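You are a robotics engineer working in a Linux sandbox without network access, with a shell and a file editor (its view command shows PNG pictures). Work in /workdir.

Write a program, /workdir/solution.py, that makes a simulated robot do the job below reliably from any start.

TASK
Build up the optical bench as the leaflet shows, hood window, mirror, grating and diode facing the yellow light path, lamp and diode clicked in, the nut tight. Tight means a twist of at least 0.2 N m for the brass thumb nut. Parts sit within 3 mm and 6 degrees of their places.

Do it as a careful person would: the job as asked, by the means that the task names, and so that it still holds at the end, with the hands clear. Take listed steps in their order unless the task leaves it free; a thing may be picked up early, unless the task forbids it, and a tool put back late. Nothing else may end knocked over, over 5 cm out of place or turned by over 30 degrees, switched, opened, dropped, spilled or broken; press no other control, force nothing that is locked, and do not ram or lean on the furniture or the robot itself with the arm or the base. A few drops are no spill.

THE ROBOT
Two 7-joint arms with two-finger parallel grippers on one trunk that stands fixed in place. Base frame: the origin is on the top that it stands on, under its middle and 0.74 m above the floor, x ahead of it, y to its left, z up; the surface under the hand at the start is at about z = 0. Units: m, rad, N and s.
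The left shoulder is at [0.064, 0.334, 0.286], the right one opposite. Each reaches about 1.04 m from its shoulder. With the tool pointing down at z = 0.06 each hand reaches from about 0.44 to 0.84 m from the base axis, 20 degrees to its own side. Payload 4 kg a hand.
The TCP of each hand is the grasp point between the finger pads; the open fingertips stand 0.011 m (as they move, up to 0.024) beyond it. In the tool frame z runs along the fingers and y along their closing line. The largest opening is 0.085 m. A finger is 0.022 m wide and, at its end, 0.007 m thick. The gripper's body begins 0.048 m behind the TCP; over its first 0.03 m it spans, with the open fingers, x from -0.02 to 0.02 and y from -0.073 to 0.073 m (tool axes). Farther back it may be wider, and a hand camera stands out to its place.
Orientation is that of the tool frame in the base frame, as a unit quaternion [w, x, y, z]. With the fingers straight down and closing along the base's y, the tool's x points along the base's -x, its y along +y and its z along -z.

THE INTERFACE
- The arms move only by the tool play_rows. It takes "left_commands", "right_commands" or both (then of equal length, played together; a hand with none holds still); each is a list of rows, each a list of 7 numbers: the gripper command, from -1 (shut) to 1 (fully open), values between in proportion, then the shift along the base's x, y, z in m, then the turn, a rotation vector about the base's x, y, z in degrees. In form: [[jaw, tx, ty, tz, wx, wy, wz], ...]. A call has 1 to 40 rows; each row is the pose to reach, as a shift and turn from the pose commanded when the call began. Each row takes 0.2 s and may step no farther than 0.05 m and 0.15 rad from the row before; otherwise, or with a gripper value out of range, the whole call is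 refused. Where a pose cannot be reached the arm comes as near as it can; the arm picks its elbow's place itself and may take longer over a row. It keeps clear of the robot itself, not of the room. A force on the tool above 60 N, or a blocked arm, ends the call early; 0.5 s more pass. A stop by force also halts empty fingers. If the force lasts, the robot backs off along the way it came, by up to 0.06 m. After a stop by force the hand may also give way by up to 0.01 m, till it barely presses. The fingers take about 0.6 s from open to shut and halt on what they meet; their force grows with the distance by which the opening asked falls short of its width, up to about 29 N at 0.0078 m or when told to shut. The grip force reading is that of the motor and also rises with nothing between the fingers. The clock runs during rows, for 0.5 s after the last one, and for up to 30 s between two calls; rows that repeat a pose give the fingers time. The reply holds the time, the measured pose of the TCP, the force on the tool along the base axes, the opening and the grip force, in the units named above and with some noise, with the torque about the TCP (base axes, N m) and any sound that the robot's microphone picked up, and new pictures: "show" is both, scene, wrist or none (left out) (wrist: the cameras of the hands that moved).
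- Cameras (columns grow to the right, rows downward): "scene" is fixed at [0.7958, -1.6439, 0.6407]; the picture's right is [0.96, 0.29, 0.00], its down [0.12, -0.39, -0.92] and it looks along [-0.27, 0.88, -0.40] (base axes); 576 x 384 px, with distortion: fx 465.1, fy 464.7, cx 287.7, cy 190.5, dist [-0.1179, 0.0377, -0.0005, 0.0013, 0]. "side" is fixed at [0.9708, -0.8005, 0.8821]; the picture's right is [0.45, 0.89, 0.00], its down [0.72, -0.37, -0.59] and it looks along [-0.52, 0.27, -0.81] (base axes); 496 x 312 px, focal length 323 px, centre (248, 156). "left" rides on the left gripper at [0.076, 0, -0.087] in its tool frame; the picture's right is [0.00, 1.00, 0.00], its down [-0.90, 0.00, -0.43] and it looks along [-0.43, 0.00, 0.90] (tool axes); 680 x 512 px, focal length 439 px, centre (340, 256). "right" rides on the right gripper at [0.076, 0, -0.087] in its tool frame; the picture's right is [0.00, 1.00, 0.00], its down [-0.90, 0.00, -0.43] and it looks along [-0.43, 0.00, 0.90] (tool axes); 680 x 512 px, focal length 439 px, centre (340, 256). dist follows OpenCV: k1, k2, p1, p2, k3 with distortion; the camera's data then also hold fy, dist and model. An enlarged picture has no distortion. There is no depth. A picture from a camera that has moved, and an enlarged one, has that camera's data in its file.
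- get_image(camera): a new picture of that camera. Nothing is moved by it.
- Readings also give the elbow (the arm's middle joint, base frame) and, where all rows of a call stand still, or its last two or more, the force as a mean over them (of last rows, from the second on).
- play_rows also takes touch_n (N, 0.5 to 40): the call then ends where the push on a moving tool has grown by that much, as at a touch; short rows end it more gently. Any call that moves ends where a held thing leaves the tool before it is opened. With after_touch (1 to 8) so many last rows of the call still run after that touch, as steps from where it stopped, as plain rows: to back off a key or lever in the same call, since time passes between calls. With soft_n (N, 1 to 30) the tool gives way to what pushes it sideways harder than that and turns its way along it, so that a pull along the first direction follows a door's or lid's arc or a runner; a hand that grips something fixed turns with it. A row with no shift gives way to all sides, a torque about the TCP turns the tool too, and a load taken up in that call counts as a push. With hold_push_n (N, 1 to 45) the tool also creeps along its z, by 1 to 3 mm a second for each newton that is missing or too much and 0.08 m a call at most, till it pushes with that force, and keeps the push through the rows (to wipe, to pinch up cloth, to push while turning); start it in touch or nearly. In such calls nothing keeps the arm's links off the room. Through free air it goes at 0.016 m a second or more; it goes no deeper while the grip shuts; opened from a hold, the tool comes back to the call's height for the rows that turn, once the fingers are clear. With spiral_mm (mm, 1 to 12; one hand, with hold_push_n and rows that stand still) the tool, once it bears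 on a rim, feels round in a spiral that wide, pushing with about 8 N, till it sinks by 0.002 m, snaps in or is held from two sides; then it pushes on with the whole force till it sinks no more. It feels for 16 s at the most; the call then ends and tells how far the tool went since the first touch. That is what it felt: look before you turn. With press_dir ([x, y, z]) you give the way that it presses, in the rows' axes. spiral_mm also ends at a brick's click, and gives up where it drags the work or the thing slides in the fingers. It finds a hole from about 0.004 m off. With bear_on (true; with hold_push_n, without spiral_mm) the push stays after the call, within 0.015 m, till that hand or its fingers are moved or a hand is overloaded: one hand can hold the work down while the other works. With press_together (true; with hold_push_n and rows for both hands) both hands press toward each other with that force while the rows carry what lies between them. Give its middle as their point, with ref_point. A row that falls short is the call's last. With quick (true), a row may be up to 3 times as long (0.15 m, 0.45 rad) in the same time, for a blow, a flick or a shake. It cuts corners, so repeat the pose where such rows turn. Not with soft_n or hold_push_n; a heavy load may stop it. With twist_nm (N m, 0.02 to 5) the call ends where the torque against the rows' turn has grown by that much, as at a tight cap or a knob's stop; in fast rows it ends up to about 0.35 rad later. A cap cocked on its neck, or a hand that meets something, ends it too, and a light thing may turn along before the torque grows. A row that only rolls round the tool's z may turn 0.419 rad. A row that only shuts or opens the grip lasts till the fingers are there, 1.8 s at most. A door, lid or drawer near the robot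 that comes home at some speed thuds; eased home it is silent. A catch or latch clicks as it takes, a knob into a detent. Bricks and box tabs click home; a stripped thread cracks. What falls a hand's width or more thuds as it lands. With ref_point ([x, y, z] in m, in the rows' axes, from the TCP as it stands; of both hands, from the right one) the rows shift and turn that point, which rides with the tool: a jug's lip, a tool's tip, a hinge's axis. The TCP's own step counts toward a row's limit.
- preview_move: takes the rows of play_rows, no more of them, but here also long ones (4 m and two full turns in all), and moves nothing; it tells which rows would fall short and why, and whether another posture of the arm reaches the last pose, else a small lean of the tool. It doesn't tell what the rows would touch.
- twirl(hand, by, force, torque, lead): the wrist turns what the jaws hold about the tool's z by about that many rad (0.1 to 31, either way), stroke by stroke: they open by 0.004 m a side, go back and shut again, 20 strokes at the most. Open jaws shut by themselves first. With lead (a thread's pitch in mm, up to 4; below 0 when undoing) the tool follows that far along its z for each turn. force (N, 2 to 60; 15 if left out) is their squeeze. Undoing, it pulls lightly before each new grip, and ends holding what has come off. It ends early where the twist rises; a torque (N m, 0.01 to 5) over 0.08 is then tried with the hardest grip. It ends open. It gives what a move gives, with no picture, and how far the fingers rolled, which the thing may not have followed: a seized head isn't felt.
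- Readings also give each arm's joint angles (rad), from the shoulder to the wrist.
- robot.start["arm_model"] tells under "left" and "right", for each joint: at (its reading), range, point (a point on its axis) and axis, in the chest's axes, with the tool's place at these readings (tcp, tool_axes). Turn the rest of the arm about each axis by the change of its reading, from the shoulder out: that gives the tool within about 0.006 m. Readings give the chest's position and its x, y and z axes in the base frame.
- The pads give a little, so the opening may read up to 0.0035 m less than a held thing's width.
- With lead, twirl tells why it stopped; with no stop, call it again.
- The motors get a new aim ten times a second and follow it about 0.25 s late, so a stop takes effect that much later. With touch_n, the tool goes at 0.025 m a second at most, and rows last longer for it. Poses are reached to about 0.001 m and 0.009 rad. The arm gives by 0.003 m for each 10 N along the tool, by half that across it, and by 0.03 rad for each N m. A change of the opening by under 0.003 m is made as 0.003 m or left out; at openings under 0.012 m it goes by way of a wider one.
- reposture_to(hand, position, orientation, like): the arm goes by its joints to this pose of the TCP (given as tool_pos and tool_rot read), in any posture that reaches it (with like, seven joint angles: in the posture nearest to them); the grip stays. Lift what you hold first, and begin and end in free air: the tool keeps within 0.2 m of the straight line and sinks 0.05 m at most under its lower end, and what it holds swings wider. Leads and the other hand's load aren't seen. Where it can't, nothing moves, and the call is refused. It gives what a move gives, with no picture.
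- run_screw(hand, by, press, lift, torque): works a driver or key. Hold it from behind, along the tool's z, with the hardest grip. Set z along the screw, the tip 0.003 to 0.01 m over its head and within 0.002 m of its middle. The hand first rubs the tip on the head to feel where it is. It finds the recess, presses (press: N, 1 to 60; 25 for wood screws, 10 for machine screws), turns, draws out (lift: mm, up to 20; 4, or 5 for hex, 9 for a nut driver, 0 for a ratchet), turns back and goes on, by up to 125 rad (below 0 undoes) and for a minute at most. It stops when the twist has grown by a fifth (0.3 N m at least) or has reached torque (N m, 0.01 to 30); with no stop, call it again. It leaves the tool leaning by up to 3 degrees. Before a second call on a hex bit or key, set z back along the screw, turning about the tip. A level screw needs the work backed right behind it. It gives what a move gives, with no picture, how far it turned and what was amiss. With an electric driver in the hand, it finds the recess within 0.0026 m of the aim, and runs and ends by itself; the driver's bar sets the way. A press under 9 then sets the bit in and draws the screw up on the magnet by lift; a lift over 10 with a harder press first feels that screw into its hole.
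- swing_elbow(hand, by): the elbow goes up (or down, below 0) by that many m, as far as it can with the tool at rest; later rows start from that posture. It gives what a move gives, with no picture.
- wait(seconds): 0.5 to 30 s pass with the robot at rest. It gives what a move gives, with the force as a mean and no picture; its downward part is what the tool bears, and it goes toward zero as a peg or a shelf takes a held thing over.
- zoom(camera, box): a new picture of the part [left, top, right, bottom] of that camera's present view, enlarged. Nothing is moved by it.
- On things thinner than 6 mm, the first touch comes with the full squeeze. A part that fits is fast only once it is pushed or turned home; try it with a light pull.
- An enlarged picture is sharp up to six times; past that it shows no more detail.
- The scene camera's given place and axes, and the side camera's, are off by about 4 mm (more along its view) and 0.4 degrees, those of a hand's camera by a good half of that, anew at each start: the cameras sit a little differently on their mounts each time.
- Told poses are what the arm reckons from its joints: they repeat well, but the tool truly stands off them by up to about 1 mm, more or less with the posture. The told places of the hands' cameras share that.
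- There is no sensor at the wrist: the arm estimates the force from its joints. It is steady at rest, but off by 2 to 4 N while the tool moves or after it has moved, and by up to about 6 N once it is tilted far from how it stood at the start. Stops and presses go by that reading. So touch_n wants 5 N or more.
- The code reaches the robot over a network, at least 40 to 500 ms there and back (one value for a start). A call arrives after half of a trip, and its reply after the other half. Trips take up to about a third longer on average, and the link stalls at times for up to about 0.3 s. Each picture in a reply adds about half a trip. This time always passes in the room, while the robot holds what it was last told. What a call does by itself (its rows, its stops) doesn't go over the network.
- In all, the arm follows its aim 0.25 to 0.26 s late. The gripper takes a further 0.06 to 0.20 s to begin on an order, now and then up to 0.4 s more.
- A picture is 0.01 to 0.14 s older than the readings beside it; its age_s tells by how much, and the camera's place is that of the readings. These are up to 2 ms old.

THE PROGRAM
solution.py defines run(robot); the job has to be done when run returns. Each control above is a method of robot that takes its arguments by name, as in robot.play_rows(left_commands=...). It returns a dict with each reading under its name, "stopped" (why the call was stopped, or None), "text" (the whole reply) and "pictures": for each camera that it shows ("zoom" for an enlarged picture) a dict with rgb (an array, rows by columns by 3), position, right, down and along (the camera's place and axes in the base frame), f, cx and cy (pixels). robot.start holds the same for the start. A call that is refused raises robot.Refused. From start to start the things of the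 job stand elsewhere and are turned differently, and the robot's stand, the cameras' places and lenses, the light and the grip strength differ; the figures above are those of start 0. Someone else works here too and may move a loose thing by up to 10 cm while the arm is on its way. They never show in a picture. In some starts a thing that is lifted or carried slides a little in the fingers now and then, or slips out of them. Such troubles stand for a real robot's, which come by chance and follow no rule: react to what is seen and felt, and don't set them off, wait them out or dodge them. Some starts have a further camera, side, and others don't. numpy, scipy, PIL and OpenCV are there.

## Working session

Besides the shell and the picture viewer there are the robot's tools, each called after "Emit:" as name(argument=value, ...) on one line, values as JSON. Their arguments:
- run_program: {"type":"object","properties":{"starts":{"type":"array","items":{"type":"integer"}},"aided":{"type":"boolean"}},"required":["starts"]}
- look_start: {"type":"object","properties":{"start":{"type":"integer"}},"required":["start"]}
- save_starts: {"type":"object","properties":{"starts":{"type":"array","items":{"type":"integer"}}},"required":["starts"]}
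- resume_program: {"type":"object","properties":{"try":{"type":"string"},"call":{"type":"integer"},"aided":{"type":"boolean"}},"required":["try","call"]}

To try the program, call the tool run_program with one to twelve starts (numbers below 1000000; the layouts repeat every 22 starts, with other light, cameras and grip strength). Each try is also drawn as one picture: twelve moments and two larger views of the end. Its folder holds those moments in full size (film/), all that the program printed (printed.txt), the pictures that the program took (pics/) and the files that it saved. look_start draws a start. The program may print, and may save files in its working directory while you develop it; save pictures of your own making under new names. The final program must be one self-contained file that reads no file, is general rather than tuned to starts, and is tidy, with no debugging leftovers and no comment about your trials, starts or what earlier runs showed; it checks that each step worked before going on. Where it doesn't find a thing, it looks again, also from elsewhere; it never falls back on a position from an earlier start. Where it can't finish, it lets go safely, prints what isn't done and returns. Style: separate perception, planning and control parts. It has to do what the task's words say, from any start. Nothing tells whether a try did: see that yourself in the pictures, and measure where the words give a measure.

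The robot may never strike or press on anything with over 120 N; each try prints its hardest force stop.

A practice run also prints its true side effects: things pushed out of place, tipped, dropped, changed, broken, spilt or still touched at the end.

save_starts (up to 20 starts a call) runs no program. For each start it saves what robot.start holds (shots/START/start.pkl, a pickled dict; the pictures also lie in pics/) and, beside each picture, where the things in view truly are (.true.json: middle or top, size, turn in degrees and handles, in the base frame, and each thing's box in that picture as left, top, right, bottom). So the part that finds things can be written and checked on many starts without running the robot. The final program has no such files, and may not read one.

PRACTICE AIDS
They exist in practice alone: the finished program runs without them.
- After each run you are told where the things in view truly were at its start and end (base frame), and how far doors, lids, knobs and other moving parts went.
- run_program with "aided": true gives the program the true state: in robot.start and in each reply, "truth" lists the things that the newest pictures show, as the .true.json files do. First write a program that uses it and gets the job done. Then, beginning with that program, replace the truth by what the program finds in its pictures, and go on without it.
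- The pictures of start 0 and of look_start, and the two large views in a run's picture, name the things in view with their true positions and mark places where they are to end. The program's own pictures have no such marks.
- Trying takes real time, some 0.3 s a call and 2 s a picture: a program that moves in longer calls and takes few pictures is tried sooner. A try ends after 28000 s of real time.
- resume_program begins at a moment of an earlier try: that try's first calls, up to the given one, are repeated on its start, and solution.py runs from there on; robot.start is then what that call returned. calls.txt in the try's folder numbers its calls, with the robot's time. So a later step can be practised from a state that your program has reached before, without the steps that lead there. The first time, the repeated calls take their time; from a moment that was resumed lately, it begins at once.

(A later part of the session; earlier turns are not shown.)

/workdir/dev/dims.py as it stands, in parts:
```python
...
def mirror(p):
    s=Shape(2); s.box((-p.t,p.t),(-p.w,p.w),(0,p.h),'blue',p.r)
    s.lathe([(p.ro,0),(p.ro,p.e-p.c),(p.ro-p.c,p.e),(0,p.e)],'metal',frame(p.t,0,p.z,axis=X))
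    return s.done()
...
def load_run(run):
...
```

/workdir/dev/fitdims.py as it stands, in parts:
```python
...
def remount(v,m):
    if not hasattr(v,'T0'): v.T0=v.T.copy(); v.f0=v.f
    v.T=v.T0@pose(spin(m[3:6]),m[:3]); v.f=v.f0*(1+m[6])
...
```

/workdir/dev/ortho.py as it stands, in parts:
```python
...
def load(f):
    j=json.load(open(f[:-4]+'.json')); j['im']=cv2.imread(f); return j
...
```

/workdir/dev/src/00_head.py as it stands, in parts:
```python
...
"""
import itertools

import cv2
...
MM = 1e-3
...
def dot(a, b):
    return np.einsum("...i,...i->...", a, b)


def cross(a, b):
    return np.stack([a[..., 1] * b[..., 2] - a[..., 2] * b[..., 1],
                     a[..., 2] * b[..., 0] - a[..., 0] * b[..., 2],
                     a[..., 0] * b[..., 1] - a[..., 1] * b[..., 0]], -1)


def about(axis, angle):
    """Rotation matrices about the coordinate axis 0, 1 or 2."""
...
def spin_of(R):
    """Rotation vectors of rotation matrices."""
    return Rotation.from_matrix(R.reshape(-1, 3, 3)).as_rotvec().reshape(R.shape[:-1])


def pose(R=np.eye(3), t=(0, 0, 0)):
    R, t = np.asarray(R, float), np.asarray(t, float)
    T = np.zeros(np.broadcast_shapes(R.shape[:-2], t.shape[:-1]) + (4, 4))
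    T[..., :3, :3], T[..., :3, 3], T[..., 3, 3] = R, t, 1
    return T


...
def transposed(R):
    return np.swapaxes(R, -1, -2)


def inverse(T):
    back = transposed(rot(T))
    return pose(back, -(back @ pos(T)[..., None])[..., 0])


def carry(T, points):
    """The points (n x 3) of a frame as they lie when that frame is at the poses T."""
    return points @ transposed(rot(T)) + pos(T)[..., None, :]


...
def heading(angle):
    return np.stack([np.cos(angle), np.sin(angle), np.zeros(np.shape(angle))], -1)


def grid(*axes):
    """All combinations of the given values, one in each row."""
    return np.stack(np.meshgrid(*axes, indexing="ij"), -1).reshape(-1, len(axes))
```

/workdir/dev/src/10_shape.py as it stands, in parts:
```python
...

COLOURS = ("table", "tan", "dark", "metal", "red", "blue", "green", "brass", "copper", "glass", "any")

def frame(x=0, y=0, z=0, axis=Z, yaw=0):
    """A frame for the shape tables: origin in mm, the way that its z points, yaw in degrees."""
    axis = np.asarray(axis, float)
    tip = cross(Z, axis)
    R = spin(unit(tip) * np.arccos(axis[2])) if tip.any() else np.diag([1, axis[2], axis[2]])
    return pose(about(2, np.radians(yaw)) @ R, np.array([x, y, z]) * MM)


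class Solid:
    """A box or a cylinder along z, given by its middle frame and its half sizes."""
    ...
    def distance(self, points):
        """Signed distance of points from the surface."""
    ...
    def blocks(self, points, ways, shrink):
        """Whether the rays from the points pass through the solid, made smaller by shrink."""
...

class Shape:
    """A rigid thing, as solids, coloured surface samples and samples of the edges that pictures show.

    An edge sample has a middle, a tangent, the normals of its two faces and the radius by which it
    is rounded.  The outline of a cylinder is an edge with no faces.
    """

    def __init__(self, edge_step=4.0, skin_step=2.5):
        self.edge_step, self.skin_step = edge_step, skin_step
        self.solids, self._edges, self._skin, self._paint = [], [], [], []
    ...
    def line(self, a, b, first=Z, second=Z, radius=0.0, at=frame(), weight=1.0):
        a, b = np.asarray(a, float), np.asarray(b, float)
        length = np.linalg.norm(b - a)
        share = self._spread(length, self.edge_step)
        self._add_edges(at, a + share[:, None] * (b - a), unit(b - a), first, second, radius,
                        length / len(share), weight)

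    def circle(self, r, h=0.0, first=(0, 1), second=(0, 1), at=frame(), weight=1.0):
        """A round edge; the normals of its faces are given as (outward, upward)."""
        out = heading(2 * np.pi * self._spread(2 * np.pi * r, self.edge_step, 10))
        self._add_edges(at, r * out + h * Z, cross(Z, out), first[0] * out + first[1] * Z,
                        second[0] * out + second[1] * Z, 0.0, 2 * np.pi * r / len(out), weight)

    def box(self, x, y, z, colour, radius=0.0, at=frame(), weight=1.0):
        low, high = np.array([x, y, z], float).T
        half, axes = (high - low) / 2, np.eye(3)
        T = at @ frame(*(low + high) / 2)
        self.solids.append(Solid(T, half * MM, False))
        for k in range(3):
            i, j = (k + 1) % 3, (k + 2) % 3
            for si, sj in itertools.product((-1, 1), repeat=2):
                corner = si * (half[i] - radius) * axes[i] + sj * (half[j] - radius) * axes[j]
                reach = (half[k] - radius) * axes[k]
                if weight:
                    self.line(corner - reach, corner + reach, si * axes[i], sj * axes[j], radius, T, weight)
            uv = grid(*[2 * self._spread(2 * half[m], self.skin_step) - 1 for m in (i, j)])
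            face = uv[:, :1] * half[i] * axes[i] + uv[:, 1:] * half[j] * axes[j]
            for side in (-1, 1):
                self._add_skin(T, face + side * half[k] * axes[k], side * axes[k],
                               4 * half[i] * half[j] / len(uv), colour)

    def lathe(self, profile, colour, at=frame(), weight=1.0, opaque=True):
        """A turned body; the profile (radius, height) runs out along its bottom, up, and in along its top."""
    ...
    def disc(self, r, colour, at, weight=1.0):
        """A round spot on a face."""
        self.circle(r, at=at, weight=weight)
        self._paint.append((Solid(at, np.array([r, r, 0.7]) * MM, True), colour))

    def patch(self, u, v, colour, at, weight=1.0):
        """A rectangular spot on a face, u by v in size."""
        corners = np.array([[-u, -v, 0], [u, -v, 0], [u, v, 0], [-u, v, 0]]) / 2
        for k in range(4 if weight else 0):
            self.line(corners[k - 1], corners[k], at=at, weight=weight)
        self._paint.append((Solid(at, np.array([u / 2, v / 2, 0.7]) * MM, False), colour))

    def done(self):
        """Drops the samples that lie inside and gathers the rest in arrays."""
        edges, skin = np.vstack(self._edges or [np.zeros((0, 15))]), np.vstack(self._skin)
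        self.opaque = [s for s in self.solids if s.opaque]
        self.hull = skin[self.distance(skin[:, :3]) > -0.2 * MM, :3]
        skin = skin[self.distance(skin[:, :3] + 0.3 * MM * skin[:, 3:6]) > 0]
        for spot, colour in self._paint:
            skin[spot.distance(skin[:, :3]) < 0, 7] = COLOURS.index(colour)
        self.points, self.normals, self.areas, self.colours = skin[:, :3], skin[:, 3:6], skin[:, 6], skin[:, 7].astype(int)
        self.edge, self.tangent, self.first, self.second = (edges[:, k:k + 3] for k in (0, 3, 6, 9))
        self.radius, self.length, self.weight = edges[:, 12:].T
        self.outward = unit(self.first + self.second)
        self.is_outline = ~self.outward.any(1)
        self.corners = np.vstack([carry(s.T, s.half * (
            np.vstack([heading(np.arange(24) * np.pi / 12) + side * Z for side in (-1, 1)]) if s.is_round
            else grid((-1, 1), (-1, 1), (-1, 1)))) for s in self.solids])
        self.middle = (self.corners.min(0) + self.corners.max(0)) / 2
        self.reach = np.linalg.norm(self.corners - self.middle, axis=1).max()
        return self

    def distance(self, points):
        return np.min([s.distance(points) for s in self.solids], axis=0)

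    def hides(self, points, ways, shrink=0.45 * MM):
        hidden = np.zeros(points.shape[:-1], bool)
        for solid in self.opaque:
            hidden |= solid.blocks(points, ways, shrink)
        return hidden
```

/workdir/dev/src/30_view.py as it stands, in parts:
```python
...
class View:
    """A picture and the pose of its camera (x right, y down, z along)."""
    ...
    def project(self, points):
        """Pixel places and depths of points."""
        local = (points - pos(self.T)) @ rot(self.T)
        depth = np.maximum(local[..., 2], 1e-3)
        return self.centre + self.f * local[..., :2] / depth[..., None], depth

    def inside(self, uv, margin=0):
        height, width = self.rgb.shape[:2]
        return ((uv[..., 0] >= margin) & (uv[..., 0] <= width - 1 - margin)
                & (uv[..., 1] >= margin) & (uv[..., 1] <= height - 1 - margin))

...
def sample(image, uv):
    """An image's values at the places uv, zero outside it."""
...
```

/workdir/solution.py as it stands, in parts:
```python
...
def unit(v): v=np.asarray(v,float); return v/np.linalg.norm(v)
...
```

View /tmp/a.png

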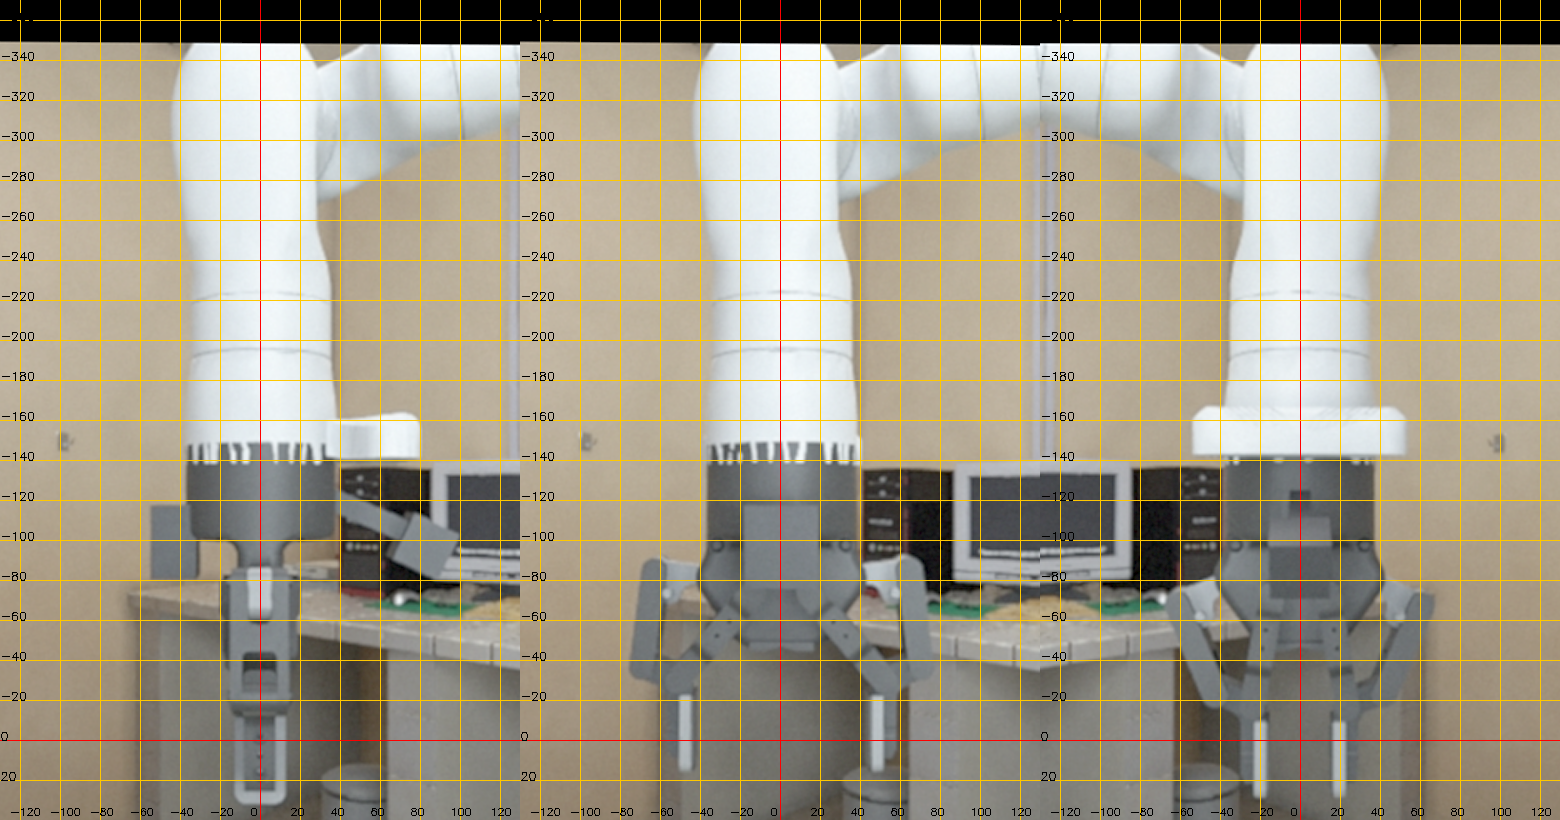

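View /tmp/b.png

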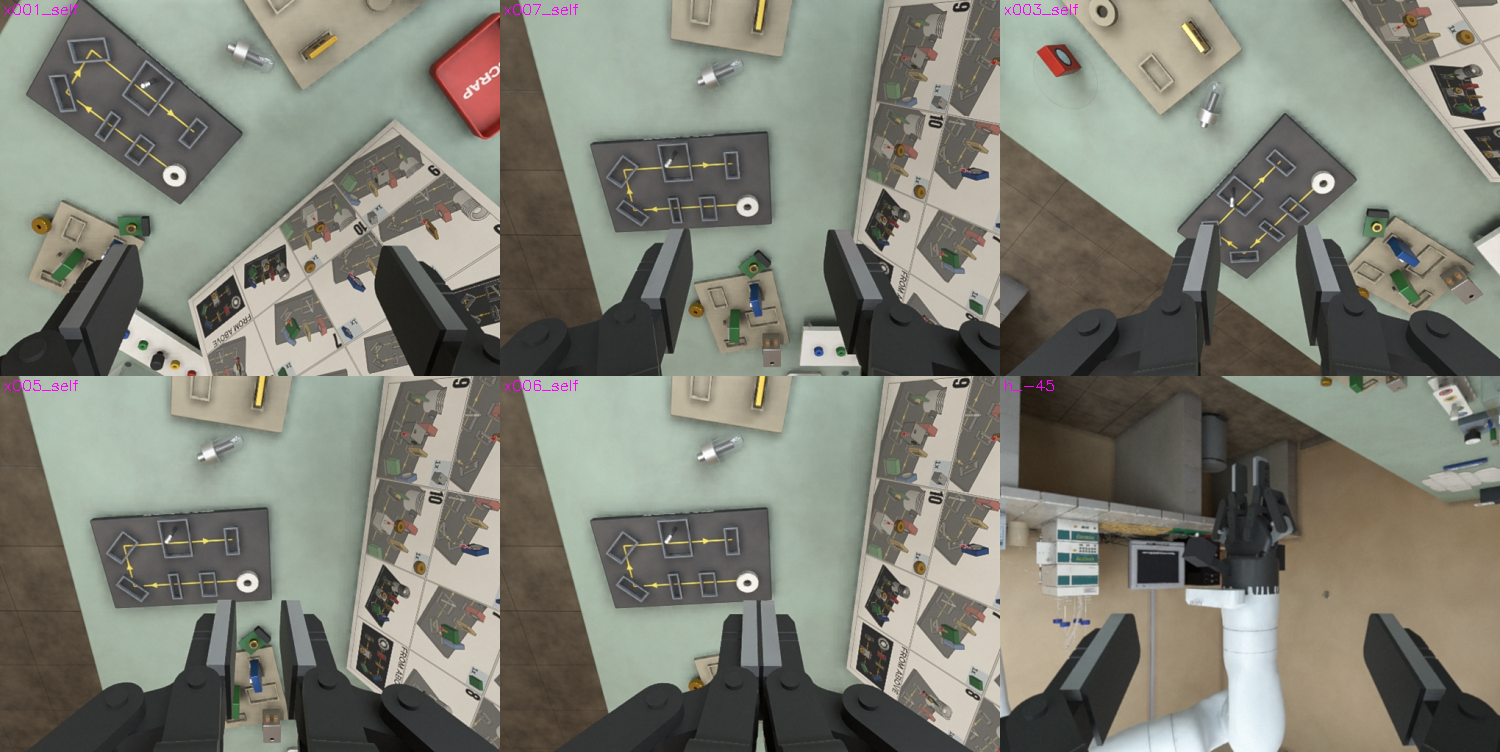

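```bash
cd /workdir; cat > /tmp/c.py <<'EOF'
import sys; sys.path.insert(0,'/workdir/dev')
from dims import *
import pickle
np.set_printoptions(precision=2,suppress=True,linewidth=200)
for s in range(22):
    d=pickle.load(open(f'shots/{s}/start.pkl','rb')); tr={}
    for f in glob.glob(f'shots/{s}/pics/*.true.json'):
        j=json.load(open(f))
        for t in (j if isinstance(j,list) else j.get('things',j.get('truth',[]))): tr[t['name']]=t
    p=d['pictures']['left' if s in(13,16) else 'right']
    v=View(p['rgb'],pose(np.array([p['right'],p['down'],p['along']]).T,p['position']),p['f'],p['cx'],p['cy'])
    def col(name,P):
        if name not in tr: return np.full(3,np.nan)
        t=tr[name]; T=pose(about(2,np.radians(t['yaw'])),[*t['centre'][:2],0]); uv,_=v.project(carry(T,P*MM)); ok=v.inside(uv)&(uv[:,1]<330)
        return np.median(sample(v.rgb,uv[ok]),0) if ok.sum()>.15*len(P) else np.full(3,np.nan)
    g=grid(np.arange(-110,110,4),np.arange(-64,64,4),[15.]); b=col('optical bench',g)
    g=grid(np.arange(-150,150,4),np.arange(-100,100,4),[0.]); t=col('optical bench',g[(abs(g[:,0])>130)|(abs(g[:,1])>85)])
    c=col('lamp caddy',grid(np.arange(-60,60,4),np.arange(-60,60,4),[8.]))
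    w=col('optical bench',np.array([-82,32,25])+10*heading(np.arange(20)*.3))
    L=lambda c:np.array([np.log(c[0]/c[1]),np.log(c[2]/c[1]),np.log(c[1])])
    print(s,b,t,c,w,'| t/b',L(t)-L(b),'c/t',L(c)-L(t),'b',L(b)[:2])
EOF
python3 /tmp/c.py
```

```text
0 [81. 79. 78.] [151. 165. 150.] [138. 131. 113.] [220.5 216.  206. ] | t/b [-0.11 -0.08  0.74] c/t [ 0.14 -0.05 -0.23] b [ 0.03 -0.01]
1 [78. 79. 81.] [150. 168. 158.] [154. 152. 140.] [210.5 213.  209.5] | t/b [-0.1  -0.09  0.75] c/t [ 0.13 -0.02 -0.1 ] b [-0.01  0.03]
2 [82. 78. 76.] [161. 172. 156.] [167. 156. 134.] [255. 250. 241.] | t/b [-0.12 -0.07  0.79] c/t [ 0.13 -0.05 -0.1 ] b [ 0.05 -0.03]
3 [85. 81. 77.] [164. 175. 156.] [151. 140. 117.] [235. 227. 212.] | t/b [-0.11 -0.06  0.77] c/t [ 0.14 -0.06 -0.22] b [ 0.05 -0.05]
4 [77. 77. 76.] [165. 182. 167.] [nan nan nan] [244.5 247.5 239.5] | t/b [-0.1  -0.07  0.86] c/t [nan nan nan] b [ 0.   -0.01]
5 [94. 92. 91.] [163. 177. 162.] [nan nan nan] [250.  247.5 241. ] | t/b [-0.1  -0.08  0.65] c/t [nan nan nan] b [ 0.02 -0.01]
6 [80. 80. 80.] [144. 160. 148.] [152. 149. 131.] [225.  230.  226.5] | t/b [-0.11 -0.08  0.69] c/t [ 0.13 -0.05 -0.07] b [0. 0.]
7 [107. 102.  98.] [185. 196. 174.] [208. 193. 166.] [255.  255.  246.5] | t/b [-0.11 -0.08  0.65] c/t [ 0.13 -0.03 -0.02] b [ 0.05 -0.04]
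8 [86. 85. 85.] [159. 176. 163.] [162. 155. 138.] [229.5 226.  217. ] | t/b [-0.11 -0.08  0.73] c/t [ 0.15 -0.04 -0.13] b [0.01 0.  ]
9 [86.5 83.  82. ] [163. 176. 160.] [156. 147. 128.] [245. 238. 227.] | t/b [-0.12 -0.08  0.75] c/t [ 0.14 -0.04 -0.18] b [ 0.04 -0.01]
10 [93. 90. 86.] [163. 175. 157.] [177. 167. 144.] [250.5 247.  235. ] | t/b [-0.1  -0.06  0.66] c/t [ 0.13 -0.04 -0.05] b [ 0.03 -0.05]
11 [89. 84. 81.] [148. 157. 142.] [nan nan nan] [216.5 205.5 192. ] | t/b [-0.12 -0.06  0.63] c/t [nan nan nan] b [ 0.06 -0.04]
12 [68. 67. 65.] [145. 157. 142.] [143. 137. 118.] [207.  204.5 195.5] | t/b [-0.09 -0.07  0.85] c/t [ 0.12 -0.05 -0.14] b [ 0.01 -0.03]
13 [105. 105. 106.] [185. 201. 188.] [nan nan nan] [255. 255. 255.] | t/b [-0.08 -0.08  0.65] c/t [nan nan nan] b [0.   0.01]
14 [86. 82. 79.] [173. 184. 166.] [nan nan nan] [232.5 222.5 206. ] | t/b [-0.11 -0.07  0.81] c/t [nan nan nan] b [ 0.05 -0.04]
15 [85. 86. 84.] [149. 163. 149.] [nan nan nan] [254. 254. 249.] | t/b [-0.08 -0.07  0.64] c/t [nan nan nan] b [-0.01 -0.02]
16 [80. 79. 76.] [154. 169. 153.] [nan nan nan] [203.  199.  184.5] | t/b [-0.11 -0.06  0.76] c/t [nan nan nan] b [ 0.01 -0.04]
17 [102.  95.  90.] [178. 185. 164.] [184.5 162.  137. ] [255. 254. 239.] | t/b [-0.11 -0.07  0.67] c/t [ 0.17 -0.05 -0.13] b [ 0.07 -0.05]
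18 [68. 68. 67.] [136. 151. 140.] [125. 122. 106.] [nan nan nan] | t/b [-0.1  -0.06  0.8 ] c/t [ 0.13 -0.06 -0.21] b [ 0.   -0.01]
19 [80. 82. 81.] [161. 183. 168.] [nan nan nan] [226. 234. 225.] | t/b [-0.1  -0.07  0.8 ] c/t [nan nan nan] b [-0.02 -0.01]
20 [85. 83. 81.] [158. 172. 156.] [137. 130. 110.] [238.5 234.5 222.5] | t/b [-0.11 -0.07  0.73] c/t [ 0.14 -0.07 -0.28] b [ 0.02 -0.02]
21 [82. 78. 80.] [154. 163. 154.] [132. 122. 109.] [229.5 220.  217.5] | t/b [-0.11 -0.08  0.74] c/t [ 0.14 -0.06 -0.29] b [0.05 0.03]
```

```bash
cd /workdir; python3 - <<'EOF'
s=open('dev/src/10_shape.py').read()
s=s.replace('''COLOURS = ("table", "tan", "dark", "metal", "red", "blue", "green", "brass", "copper", "glass", "any")''',
'''COLOURS = ("table", "floor", "tan", "dark", "metal", "red", "blue", "green", "brass", "copper", "any")''')
s=s.replace('''        self.opaque = [s for s in self.solids if s.opaque]
        self.hull = skin[self.distance(skin[:, :3]) > -0.2 * MM, :3]
''','')
s=s.replace('''        for solid in self.opaque:
            hidden |= solid.blocks(points, ways, shrink)
        return hidden
''','''        for solid in self.solids:
            if solid.opaque:
                hidden |= solid.blocks(points, ways, shrink)
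        return hidden

    @functools.cached_property
    def field(self):
        low, high = self.corners.min(0) - 16 * MM, self.corners.max(0) + 18 * MM
        axes = [np.arange(a, b, 2 * MM) for a, b in zip(low, high)]
        values = self.distance(grid(*axes).astype(np.float32))
        return Field(values.reshape([len(a) for a in axes]), low, 2 * MM)
''')
s=s.replace('''        return np.min([s.distance(points) for s in self.solids], axis=0)''','''        return functools.reduce(np.minimum, (s.distance(points) for s in self.solids))''')
s=s.replace('''class Shape:
''','''class Field:
    """Distances from a body, tabled on a grid."""

    def __init__(self, values, origin, cell):
        self.values, self.origin, self.cell = values.astype(np.float32), origin, cell

    def at(self, points):
        place = (points - self.origin) / self.cell
        within = np.clip(place, 0, np.array(self.values.shape) - 1)
        near = ndimage.map_coordinates(self.values, within.reshape(-1, 3).T, order=1).reshape(points.shape[:-1])
        beyond = np.sqrt(dot(place - within, place - within)) * self.cell
        return np.where(beyond > 0, np.hypot(near, beyond), near)


class Shape:
''')
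open('dev/src/10_shape.py','w').write(s)
s=open('dev/src/00_head.py').read()
s=s.replace("import itertools\n","import functools\nimport itertools\n")
open('dev/src/00_head.py','w').write(s)
EOF
cp dev/src/30_view.py dev/old_view.py; sed -i "s#src=''.join.*#src=''.join(open(f).read() for f in ('/workdir/dev/src/00_head.py','/workdir/dev/src/10_shape.py','/workdir/dev/old_view.py'))#" dev/dims.py; sed -i "s/'glass'/'any'/g" dev/dims.py
cat > /tmp/o.py <<'EOF'
import sys; sys.path.insert(0,'/workdir/dev')
from dims import *
import pickle
def truth(s):
    tr={}
    for f in glob.glob(f'shots/{s}/pics/*.true.json'):
        j=json.load(open(f))
        for t in (j if isinstance(j,list) else j.get('things',j.get('truth',[]))): tr[t['name']]=t
    return tr
import collections
c=collections.Counter()
for s in range(22):
    tr=truth(s); c.update(tr.keys())
    print(s,[(n,t['centre'],t['size'],t['yaw']) for n,t in tr.items() if 'caddy' in n])
print(c)
EOF
python3 /tmp/o.py
```

```text
0 [('lamp caddy', [0.306, -0.332, 0.009], [0.17, 0.13, 0.018], -53.0)]
1 [('lamp caddy', [0.366, -0.419, 0.009], [0.17, 0.13, 0.018], -45.0)]
2 [('lamp caddy', [0.351, -0.42, 0.009], [0.17, 0.13, 0.018], -39.0), ('mirror caddy', [0.713, -0.765, 0.009], [0.17, 0.13, 0.017], -45.0)]
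3 [('lamp caddy', [0.27, -0.351, 0.009], [0.17, 0.13, 0.018], -59.0)]
4 [('mirror caddy', [0.599, -0.723, 0.009], [0.17, 0.13, 0.017], -36.0), ('lamp caddy', [0.283, -0.385, 0.009], [0.17, 0.13, 0.018], -35.0)]
5 []
6 [('lamp caddy', [0.296, -0.348, 0.009], [0.17, 0.13, 0.018], -45.0)]
7 [('lamp caddy', [0.343, -0.442, 0.009], [0.17, 0.13, 0.018], -45.0), ('mirror caddy', [0.688, -0.83, 0.009], [0.17, 0.13, 0.017], -41.0)]
8 [('lamp caddy', [0.319, -0.301, 0.009], [0.17, 0.13, 0.018], -52.0), ('mirror caddy', [0.643, -0.681, 0.009], [0.17, 0.13, 0.017], -48.0)]
9 [('lamp caddy', [0.366, -0.419, 0.009], [0.17, 0.13, 0.018], -45.0)]
10 [('lamp caddy', [0.369, -0.394, 0.009], [0.17, 0.13, 0.018], -36.0)]
11 [('mirror caddy', [0.642, -0.694, 0.009], [0.17, 0.13, 0.017], -45.0), ('lamp caddy', [0.271, -0.342, 0.009], [0.17, 0.13, 0.018], -39.0)]
12 [('lamp caddy', [0.296, -0.348, 0.009], [0.17, 0.13, 0.018], -45.0), ('mirror caddy', [0.644, -0.702, 0.009], [0.17, 0.13, 0.017], -47.0)]
13 [('mirror caddy', [0.328, 0.351, 0.009], [0.17, 0.13, 0.017], -137.0)]
14 [('mirror caddy', [0.642, -0.694, 0.009], [0.17, 0.13, 0.017], -45.0)]
15 [('mirror caddy', [0.178, -0.64, 0.009], [0.17, 0.13, 0.017], -96.0), ('lamp caddy', [0.173, -0.161, 0.009], [0.17, 0.13, 0.018], -91.0)]
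16 [('lamp caddy', [0.683, 0.69, 0.009], [0.17, 0.13, 0.018], -111.0)]
17 [('lamp caddy', [0.309, -0.376, 0.009], [0.17, 0.13, 0.018], -22.0)]
18 [('lamp caddy', [0.382, -0.4, 0.009], [0.17, 0.13, 0.018], -33.0), ('mirror caddy', [0.653, -0.777, 0.009], [0.17, 0.13, 0.017], -50.0)]
19 []
20 [('lamp caddy', [0.336, -0.38, 0.009], [0.17, 0.13, 0.018], -57.0)]
21 [('lamp caddy', [0.314, -0.31, 0.009], [0.17, 0.13, 0.018], -40.0)]
Counter({'optical bench': 22, 'red lens holder': 22, 'brass slit plate': 22, 'blue mirror holder': 22, 'green grating holder': 22, 'flow cell': 22, 'lamp hood': 22, 'diode board': 22, 'deuterium lamp': 22, 'brass thumb nut': 22, 'scrap tray': 20, 'pump leaflet': 20, 'lamp caddy': 18, 'optics leaflet': 17, 'wash housing': 12, 'steel head block': 11, 'mirror caddy': 10, 'clamp bar': 5, 'manifold lid': 3, 'manifold tank': 2, 'tube rack': 2, 'manifold leaflet': 2, 'worn seal': 1, 'dark parts board': 1})
```

```bash
cd /workdir; cat > dev/src/20_things.py <<'EOF'


# ======================================================================================
# The things: bench, caddies, parts and hand
# ======================================================================================

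PLATE, RIM = 15, 23
LIGHT_PATH = ((-82, 32), (78, 32), (78, -30), (-66, -30))
POCKETS = {"lens": (-28, 32, 0, 14, 30), "slit": (18, 32, 0, 6, 32), "mirror": (78, 32, -135, 12, 34),
           "grating": (78, -30, 135, 16, 34), "diode": (-66, -30, 0, 10, 30), "cell": (6, -38, 0, 30, 44)}
SOCKET, STUD = (-82, 32), (6, -50)


def add_pocket(shape, place, floor, rim, colour, mouth=1.9, wall=4.1):
    """Four walls round a foot; the place gives its x, y, yaw and two sizes."""
    x, y, yaw, u, v = place
    for at, u, v in ((frame(x, y, yaw=yaw + turn), *size) for turn, size in
                     ((0, (u, v)), (90, (v, u)), (180, (u, v)), (270, (v, u)))):
        shape.box((u / 2 + mouth - 1, u / 2 + wall), (-v / 2 - wall, v / 2 + wall), (floor, rim), colour, at=at, weight=0)
        for out in (mouth, wall):
            shape.line((u / 2 + out, -v / 2 - out, rim), (u / 2 + out, v / 2 + out, rim), at=at)


def bench_shape():
    shape = Shape(4, 6)
    shape.box((-115, 115), (-68, 68), (3, PLATE), "dark", 3, weight=0.4)
    for place in POCKETS.values():
        add_pocket(shape, place, PLATE, RIM, "dark")
    shape.lathe([(15, PLATE), (15, 23.5), (13.6, 25), (5.2, 25)], "metal", frame(*SOCKET))
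    shape.lathe([(2.85, PLATE), (2.85, 61.2), (2.1, 62), (0, 62)], "metal", frame(*STUD))
    for side in (-0.95, 0.95):
        for a, b in ((-66, -42), (-14, 8), (28, 45)):
            shape.line((a, 32 + side, PLATE + 0.1), (b, 32 + side, PLATE + 0.1))
        for a, b in ((-54, -36), (-24, -16), (-8, 20), (28, 62)):
            shape.line((a, -30 + side, PLATE + 0.1), (b, -30 + side, PLATE + 0.1))
    return shape.done()


def lens_shape():
    shape = Shape(2)
    shape.box((-7, 7), (-15, 15), (0, 40), "red", 1.1)
    for side in (-1, 1):
        shape.disc(11.2, "dark", frame(side * 7.5, 0, 24, side * X))
        shape.disc(8.5, "any", frame(side * 7.6, 0, 24, side * X))
    return shape.done()


def slit_shape():
    shape = Shape(2)
    shape.box((-3, 3), (-16, 16), (0, 40), "brass", 1.0)
    for side in (-1, 1):
        shape.patch(20, 14, "dark", frame(side * 3.2, 0, 24, side * X))
    return shape.done()


def mirror_shape():
    shape = Shape(2)
    shape.box((-6, 6), (-17, 17), (0, 40), "blue", 1.2)
    shape.lathe([(12.8, 0), (12.8, 2.9), (0, 2.9)], "metal", frame(6, 0, 24, X))
    return shape.done()


def grating_shape():
    shape = Shape(2)
    shape.box((-8, 8), (-17, 17), (0, 40), "green", 1.1)
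    shape.box((8, 10.9), (-13, 13), (11, 37), "any")
    return shape.done()


def diode_shape():
    shape = Shape(2)
    shape.box((-5, 5), (-15, 15), (0, 10), "dark", 1.0)
    shape.box((-1.1, 1), (-15, 15), (10, 44), "green")
    shape.lathe([(7, 1), (7, 8.9), (0, 8.9)], "brass", frame(0, 0, 24, X))
    shape.disc(4.5, "dark", frame(8.9, 0, 24, X))
    return shape.done()


def cell_shape():
    shape = Shape(2)
    shape.box((-15, 15), (-22, 22), (0, 34), "metal", (0.7, 0.7, 2.5))
    shape.disc(3.6, "dark", frame(0, -12, 34))
    shape.disc(3.6, "dark", frame(0, -12, 0, -Z))
    for side in (-1, 1):
        shape.disc(7, "copper", frame(side * 15.6, 8, 24, side * X))
        shape.disc(1.8, "dark", frame(side * 15.6, 8, 24, side * X))
        shape.lathe([(3.9, 0), (3.9, 9), (0, 9)], "copper", frame(side * 7, 22, 24, Y))
    return shape.done()


def hood_shape():
    shape = Shape(3, 3)
    shape.lathe([(17.3, 0), (20, 0), (20, 38)], "metal")
    for z in range(38, 63, 6):
        shape.lathe([(20, z), (22.7, z), (22.7, z + 2.7), (20, z + 2.7)], "metal", weight=0.4)
    shape.lathe([(20, 38), (20, 66)], "metal", weight=0)
    shape.circle(19.8, 66)
    shape.disc(15.6, "any", frame(z=66))
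    shape.disc(15.4, "any", frame(z=0, axis=-Z), weight=0.5)
    shape.lathe([(8, 18.5), (8, 28.3), (7.3, 29), (0, 29)], "dark", frame(0, 0, 24, X), weight=2)
    shape.disc(5, "any", frame(29, 0, 24, X))
    return shape.done()


def lamp_shape():
    shape = Shape(2)
    shape.lathe([(0, 0), (3.9, 0), (5, 1.1), (5, 9.4), (13, 9.4), (13, 22), (12, 23), (11, 23)], "metal")
    shape.lathe([(4.9, 23), (4.9, 44.7), (0, 44.7)], "metal")
    shape.lathe([(11, 23), (11, 50.5), (8, 56), (0, 56)], "any", weight=0.5, opaque=False)
    return shape.done()


def nut_shape():
    shape = Shape(1.5, 1.8)
    shape.lathe([(4.2, 0), (7.6, 0), (7.6, 5.3), (12.6, 5.3), (12.6, 14.4), (12.1, 15), (3.5, 15)], "brass")
    shape.disc(3.2, "any", frame(z=15), weight=0)
    shape.disc(3.2, "any", frame(axis=-Z), weight=0)
    return shape.done()


class Hand:
    """The gripper with its camera and the wrist at one opening, in the tool frame."""

    PAD_HALF, PAD_LENGTH = 11 * MM, 37.5 * MM
    WIDEST = 85.2 * MM

    def __init__(self, opening):
        face, swing = opening / 2 / MM, np.arcsin((opening / 2 / MM - 5.5) / 57.5)
        tip = 57.5 * np.cos(swing) - 33
        knuckle = np.array([face + 7.2, tip - 45])
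        heel = knuckle + (18.4, -7)
        crank = np.array([30.6, -84]) + 31.8 * heading(0.57 - swing)[:2]
        pad = [(x, face + 3.5, z, 3.5) for x in (-7.5, 0, 7.5) for z in tip - np.linspace(3.5, 34, 6)]
        pad += [(x, face + y, tip - 0.8, 0.8) for x in (-10.2, 10.2) for y in (0.8, 6.2)]
        links = [(x, face + 8, z, 5) for x in (-3.5, 3.5) for z in tip - np.array([12, 20, 28, 36])]
        links += [(x, *p, 8.5) for x in (-6, 6) for p in (knuckle + (3, 0), *np.linspace(heel, crank, 5))]
        links += [(x, *p, 8) for x in (-12.5, 12.5) for p in np.linspace(knuckle, (12.7, -77.6), 5)[:3]]
        finger = np.array(pad + links)
        body = [(0, y, z, 20) for y in (-22, 0, 22) for z in (-67, -85)] + [(0, 0, -115, 41), (0, 0, -142, 41)]
        body += [(-42, 0, z, 22) for z in (-92, -108)] + [(82, 0, -97, 22), (55, 0, -115, 12)]
        body += [(62, y, -152, 22) for y in (-30, 0, 30)] + [(0, 0, z, 40) for z in (-180, -220, -260)]
        balls = np.vstack([finger, finger * (1, -1, 1, 1), body]) * MM
        self.tip, self.centres, self.radii = tip * MM, balls[:, :3], balls[:, 3]
        self.is_finger = np.arange(len(balls)) < 2 * len(finger)
        self.shape = Shape(skin_step=1000)
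        for side in (frame(), frame(yaw=180)):
            self.shape.box((-11.8, 11.8), (face - 0.3, face + 8), (tip - 38, tip + 0.8), "dark", at=side, weight=0)
            self.shape.box((-9, 9), (face + 7, face + 14), (tip - 45, tip - 3), "dark", at=side, weight=0)
            for a, b, half in ((knuckle, heel, 15), (heel, crank, 15), (knuckle, np.array([12.7, -77.6]), 21)):
                at = side @ frame(0, *a, unit([0, *(b - a)]))
                self.shape.box((-half, half), (-8, 8), (-8, np.linalg.norm(b - a) + 8), "dark", at=at, weight=0)
        self.shape.box((-20, 20), (-42, 42), (-100, -46), "dark", weight=0)


@functools.lru_cache(None)
def hand_at(millimetres):
    return Hand(millimetres * MM)


def hand_for(opening):
    return hand_at(round(opening / MM * 2) / 2)


BENCH = bench_shape()
EOF
python3 - <<'EOF'
s=open('/workdir/dev/src/10_shape.py').read()
old=s[s.index("    def box("):s.index("            uv = grid(")]
new='''    def box(self, x, y, z, colour, radius=0.0, at=frame(), weight=1.0):
        """A box; the radius of its edges may be given for each of their three directions."""
        low, high = np.array([x, y, z], float).T
        half, axes = (high - low) / 2, np.eye(3)
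        T = at @ frame(*(low + high) / 2)
        self.solids.append(Solid(T, half * MM, False))
        for k, radius in enumerate(np.broadcast_to(radius, 3)):
            i, j = (k + 1) % 3, (k + 2) % 3
            for si, sj in itertools.product((-1, 1), repeat=2):
                corner = si * (half[i] - radius) * axes[i] + sj * (half[j] - radius) * axes[j]
                reach = (half[k] - radius) * axes[k]
                if weight:
                    self.line(corner - reach, corner + reach, si * axes[i], sj * axes[j], radius, T, weight)
'''
s=s.replace(old,new)
open('/workdir/dev/src/10_shape.py','w').write(s)
EOF
cat > dev/src/40_limb.py <<'EOF'


# ======================================================================================
# Planning
# ======================================================================================

class Limb:
    """The geometry of one arm; the left one is the mirror image of the right one."""

    LOW = np.array([-3.054, -2.199, -3.054, 0.035, -3.054, -2.042, -3.054])
    HIGH = np.array([3.054, 2.199, 3.054, 2.53, 3.054, 2.042, 3.054])
    AXES = ((2, 1), (1, 1), (2, -1), (1, 1), (2, -1), (1, 1), (2, -1))
    LINKS = np.array([[0.06, -0.33, 0.2858], [0, -0.0054, 0], [0, -0.0064, 0.2104], [0, 0.0064, 0.2104],
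                      [0, 0.0064, 0.2084], [0, 0.0002, 0.1059], [0, 0.0002, 0.1675]])
    UPPER, FORE, FLANGE, WRIST = 0.4208, 0.3143, 0.142, 0.3095
    SWIVELS = np.radians([-54, -36, -18, 0, 18, 36, 54])

    def __init__(self, side):
        self.mirror = np.array([1.0, 1.0 if side == "right" else -1.0, 1.0])
        self.shoulder = self.LINKS[0] * self.mirror

    def chain(self, q):
        """The joints' places and axes, and the tool's pose."""
        R, place = np.eye(3), np.zeros(np.shape(q)[:-1] + (3,))
        places, axes = [], []
        for k, (link, (axis, sign)) in enumerate(zip(self.LINKS, self.AXES)):
            place = place + R @ link
            R = R @ about(axis, sign * q[..., k])
            places.append(place * self.mirror)
            axes.append(sign * R[..., axis] * self.mirror * self.mirror[1])
        tool = pose(R * (-1, -1, 1) * np.outer(self.mirror, self.mirror), (place + self.FLANGE * R[..., 2]) * self.mirror)
        return np.stack(places, -2), np.stack(axes, -2), tool

    def tool(self, q):
        return self.chain(q)[2]

    def balls(self, q):
        """Balls that cover the upper arm and the forearm: centres, radii."""
        places = self.chain(q)[0]
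        shoulder, elbow, wrist = places[..., 0:1, :], places[..., 3:4, :], places[..., 5:6, :]
        upper, fore = np.linspace(0, 1, 7)[:, None], np.linspace(0, 1, 6)[1:, None]
        return (np.concatenate([shoulder + upper * (elbow - shoulder), elbow + fore * (wrist - elbow)], -2),
                np.array([0.07] + [0.06] * 5 + [0.07] + [0.052] * 5))

    def postures(self, T):
        """Joint angles that nearly reach the tool poses, for several elbow places and both wrist turns."""
        R = rot(T) * np.outer(self.mirror, self.mirror)
        wrist = pos(T) * self.mirror - self.WRIST * R[..., 2] - self.LINKS[0]
        span, way = np.linalg.norm(wrist, axis=-1), unit(wrist)
        bend = np.arccos(np.clip((span ** 2 - self.UPPER ** 2 - self.FORE ** 2) / (2 * self.UPPER * self.FORE), -1, 1))
        ahead = (self.UPPER ** 2 - self.FORE ** 2 + span ** 2) / (2 * span)
        aside = unit(cross(Z, way))
        out = (np.cos(self.SWIVELS)[:, None] * cross(way, aside)[..., None, :]
               + np.sin(self.SWIVELS)[:, None] * aside[..., None, :])
        elbow = (ahead[..., None] * way)[..., None, :] + np.sqrt(np.maximum(self.UPPER ** 2 - ahead ** 2, 0))[..., None, None] * out
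        upper, fore = unit(elbow), wrist[..., None, :] - elbow
        q1, q2 = np.arctan2(upper[..., 1], upper[..., 0]), np.arccos(np.clip(upper[..., 2], -1, 1))
        base = about(2, q1) @ about(1, q2)
        fore = np.einsum("...ji,...j->...i", base, fore)
        q3, q4 = -np.arctan2(fore[..., 1], fore[..., 0]), np.broadcast_to(bend[..., None], q1.shape)
        W = transposed(base @ about(2, -q3) @ about(1, q4)) @ (R * (-1, -1, 1))[..., None, :, :]
        back = np.cos(q3) < 0
        q1, q2, q3 = q1 - back * np.pi * np.sign(q1), np.where(back, -q2, q2), q3 - back * np.pi * np.sign(q3)
        return np.concatenate([np.stack([
            q1, q2, q3, q4, -np.arctan2(turn * W[..., 1, 2], turn * W[..., 0, 2]), turn * np.arccos(np.clip(W[..., 2, 2], -1, 1)),
            -np.arctan2(turn * W[..., 2, 1], -turn * W[..., 2, 0])], -1) for turn in (1, -1)], -2)

    def strain(self, q):
        """How awkward postures are; infinite near joint limits and singular postures."""
        room = np.minimum(q - self.LOW, self.HIGH - q) - (0.15, 0.15, 0.15, 0.06, 0.15, 0.1, 0.12)
        room = np.minimum(room.min(-1), np.minimum(q[..., 3] - 0.35, np.abs(q[..., 5]) - 0.12))
        cost = (0.3 * q[..., 2] ** 2 + 0.03 * q[..., 4] ** 2 + 0.1 * (q[..., 5] < 0)
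                + 8 * np.maximum(0.3 - room, 0) ** 2)
        return np.where(room > 0, cost, np.inf)

    def settle(self, q, T, turn_weight=0.3, rounds=4):
        """The postures near q that reach the tool poses; with no turn weight, only their places."""
        for _ in range(rounds):
            places, axes, tool = self.chain(q)
            J = np.concatenate([cross(axes, pos(tool)[..., None, :] - places), turn_weight * axes], -1)
            miss = np.concatenate([pos(T) - pos(tool), turn_weight * spin_of(rot(T) @ transposed(rot(tool)))], -1)
            step = (J @ np.linalg.solve(transposed(J) @ J + 2e-4 * np.eye(6), miss[..., None]))[..., 0]
            q = np.clip(q + np.clip(step, -0.3, 0.3), self.LOW + 0.03, self.HIGH - 0.03)
        return q
EOF
cat > dev/build.py <<'EOF'
import glob,sys
src=''.join(open(f).read() for f in sorted(glob.glob('/workdir/dev/src/*.py')))
extra=''.join('\n\n'+open(f).read() for f in sys.argv[1:])
open('/workdir/solution.py','w').write(src+extra)
EOF
cat > dev/lib.py <<'EOF'
import glob,json,pickle,os,sys,time
for _f in sorted(glob.glob('/workdir/dev/src/*.py')): exec(compile(open(_f).read(),_f,'exec'))
np.set_printoptions(precision=3,suppress=True,linewidth=180)
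NAMES=dict(bench='optical bench',lens='red lens holder',slit='brass slit plate',mirror='blue mirror holder',grating='green grating holder',cell='flow cell',hood='lamp hood',diode='diode board',lamp='deuterium lamp',nut='brass thumb nut')
def truth(s):
    tr={}
    for f in glob.glob(f'/workdir/shots/{s%22}/pics/*.true.json'):
        j=json.load(open(f))
        for t in (j if isinstance(j,list) else j.get('things',j.get('truth',[]))): tr[t['name']]=t
    return tr
def start(s): return pickle.load(open(f'/workdir/shots/{s}/start.pkl','rb'))
EOF
python3 - <<'EOF'
import sys; sys.path.insert(0,'/workdir/dev')
from lib import *
for side in ('left','right'):
    L=Limb(side); d=start(3); q=np.array(d[side+'_joint angles']); T=L.tool(q); print(pos(T)-d[side+'_tool_pos'],rot(T).round(2).tolist())
    Q=L.postures(T); print(L.strain(Q)); k=np.argmin(L.strain(Q)); q1=L.settle(Q[k],T); print(Q[k],q1,np.abs(L.tool(q1)-T).max())
t=time.time(); [f() for f in (lens_shape,slit_shape,mirror_shape,grating_shape,diode_shape,cell_shape,hood_shape,lamp_shape,nut_shape)]; print(time.time()-t)
t=time.time(); BENCH.field; print(time.time()-t); t=time.time(); h=hand_for(.03); print(time.time()-t,len(h.radii),h.tip)
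EOF
```

```text
[-0. -0. -0.] [[-1.0, 0.0, 0.0], [0.0, 1.0, -0.0], [-0.0, -0.0, -1.0]]
[0.772 0.328 0.092 0.018 0.092 0.328 0.772 1.022 0.625 1.006   inf 1.006 0.625 1.022]
[ 0.799  0.644 -0.     0.808  0.     1.689  2.343] [ 0.797  0.644  0.     0.808 -0.     1.689  2.345] 4.5327720092983026e-11
[0. 0. 0.] [[-1.0, -0.0, 0.0], [-0.0, 1.0, -0.0], [-0.0, -0.0, -1.0]]
[0.736   inf 1.334 0.    0.663 0.634 0.514 0.787 0.968 1.647   inf 1.648 0.968 0.787]
[-0.546  0.045 -0.     2.014  0.     1.082 -2.594] [-0.549  0.045  0.002  2.014 -0.     1.082 -2.589] 5.88289282197306e-11
0.02656388282775879
1.1761670112609863
0.004207134246826172 114 0.023709787515031295
```

```bash
cd /workdir; cat > /tmp/c.py <<'EOF'
import sys; sys.path.insert(0,'/workdir/dev')
import lib
from fitdims import *
mounts,Ts=pickle.load(open('/workdir/dev/mounts.pkl','rb'))
init=pickle.load(open('/workdir/dev/init.pkl','rb'))
ref={'start3':(85,81,77),'start4':(77,77,76),'start6':(80,80,80)}
R={r:load_run(r)[0] for r in {r for r,k in init}}
out={}
for (r,k),(T,ns) in init.items():
    st=r.split('_')[1]
    if st=='start1' or (r,k) in {('005_start3','diode'),('005_start3','nut')}: continue
    S=getattr(lib,k+'_shape')()
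    for n in ns:
        v=R[r][n]; remount(v,mounts[st]); eye=carry(inverse(T),pos(v.T)[None])[0]; way=unit(eye-S.points)
        ok=(dot(way,S.normals)>.25)&~S.hides(S.points+.0005*S.normals,way); uv,_=v.project(carry(T,S.points)); ok&=v.inside(uv)
        c=sample(v.rgb,uv[ok]).astype(float)/ref[st]
        for ci in np.unique(S.colours[ok]): out.setdefault((lib.COLOURS[ci],k),[]).append(c[S.colours[ok]==ci])
im=np.full((800,1000,3),255,np.uint8)
cols=dict(red=(0,0,255),blue=(255,0,0),green=(0,160,0),brass=(0,200,220),copper=(0,100,255),metal=(130,130,130),dark=(0,0,0),any=(255,0,255))
for (c,k),a in sorted(out.items()):
    a=np.vstack(a)+.05; f=np.c_[np.log(a[:,0]/a[:,1]),np.log(a[:,2]/a[:,1]),np.log(a.max(1))]
    print(c.ljust(7),k.ljust(8),len(a),*[np.percentile(f[:,i],[5,25,50,75,95]) for i in range(3)])
EOF
python3 /tmp/c.py
```

```text
any     grating  693 [-0.63 -0.28 -0.02  0.11  0.52] [-0.82 -0.39 -0.12  0.03  0.45] [0.42 0.58 0.8  0.91 1.07]
any     hood     72 [-0.14 -0.12  0.    0.04  0.06] [-0.18 -0.14 -0.1  -0.06  0.07] [0.21 0.42 0.56 0.74 0.96]
any     lamp     659 [-0.12 -0.09 -0.05 -0.02  0.01] [-0.08 -0.05 -0.02  0.    0.06] [0.21 0.43 0.57 0.7  0.84]
any     lens     72 [-0.18 -0.17 -0.16 -0.15 -0.1 ] [-0.07 -0.04 -0.01  0.    0.02] [-0.45  0.23  0.32  0.43  0.5 ]
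blue    mirror   492 [-0.77 -0.7  -0.64 -0.55 -0.32] [0.31 0.5  0.53 0.58 0.59] [0.18 0.33 0.46 0.71 0.91]
brass   diode    123 [-0.65 -0.56 -0.2   0.28  0.32] [-1.66 -1.47 -1.04 -0.9  -0.77] [-0.16 -0.08  0.06  0.56  0.91]
brass   nut      2457 [0.11 0.15 0.23 0.29 0.34] [-1.37 -1.17 -1.09 -0.96 -0.68] [0.21 0.35 0.48 0.65 0.99]
brass   slit     549 [0.04 0.19 0.27 0.29 0.3 ] [-1.4  -1.28 -1.1  -0.95 -0.38] [0.06 0.26 0.36 0.61 1.05]
copper  cell     545 [0.14 0.19 0.21 0.22 0.25] [-0.36 -0.33 -0.31 -0.27 -0.21] [-0.11  0.33  0.43  0.67  0.85]
dark    cell     68 [-0.07 -0.03  0.    0.04  0.22] [-0.32 -0.11 -0.03  0.01  0.06] [-1.16 -1.   -0.85 -0.55  0.4 ]
dark    diode    370 [-0.39 -0.09 -0.02 -0.01  0.01] [-0.43 -0.06  0.01  0.03  0.04] [-1.12 -0.52 -0.29 -0.16 -0.13]
dark    hood     312 [-0.14 -0.12  0.02  0.04  0.61] [-0.17 -0.14 -0.1  -0.07  0.02] [0.21 0.4  0.54 0.64 0.85]
dark    lens     48 [-0.15 -0.1  -0.04 -0.02  0.09] [-0.11 -0.08 -0.05 -0.01  0.04] [-1.18 -0.9  -0.82 -0.56 -0.09]
dark    slit     80 [-0.02  0.01  0.02  0.04  0.2 ] [-0.49 -0.13 -0.13 -0.09 -0.06] [-0.94 -0.91 -0.82 -0.77  0.38]
green   diode    564 [-0.67 -0.63 -0.57 -0.31 -0.05] [-0.5  -0.47 -0.43 -0.24 -0.17] [-0.02  0.25  0.36  0.45  0.5 ]
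green   grating  4767 [-0.79 -0.67 -0.64 -0.57 -0.36] [-0.64 -0.57 -0.52 -0.48 -0.33] [-0.12  0.1   0.24  0.56  0.75]
metal   cell     5492 [-0.04  0.01  0.03  0.05  0.07] [-0.2  -0.14 -0.11 -0.05 -0.01] [0.05 0.36 0.49 0.66 0.84]
metal   hood     3270 [-0.14 -0.11 -0.05 -0.01  0.04] [-0.13 -0.08 -0.06 -0.02  0.05] [0.15 0.46 0.64 0.8  1.2 ]
metal   lamp     425 [-0.13 -0.08 -0.05 -0.01  0.17] [-0.09 -0.06 -0.03  0.02  0.05] [0.27 0.53 0.66 0.94 1.21]
metal   mirror   133 [-0.53 -0.14 -0.13 -0.12  0.05] [-0.09 -0.08 -0.07 -0.06  0.45] [-0.07  0.64  0.7   0.72  0.77]
red     lens     744 [0.56 0.89 1.02 1.11 1.18] [-0.38 -0.32 -0.22 -0.14 -0.04] [0.19 0.24 0.34 0.86 1.  ]
```

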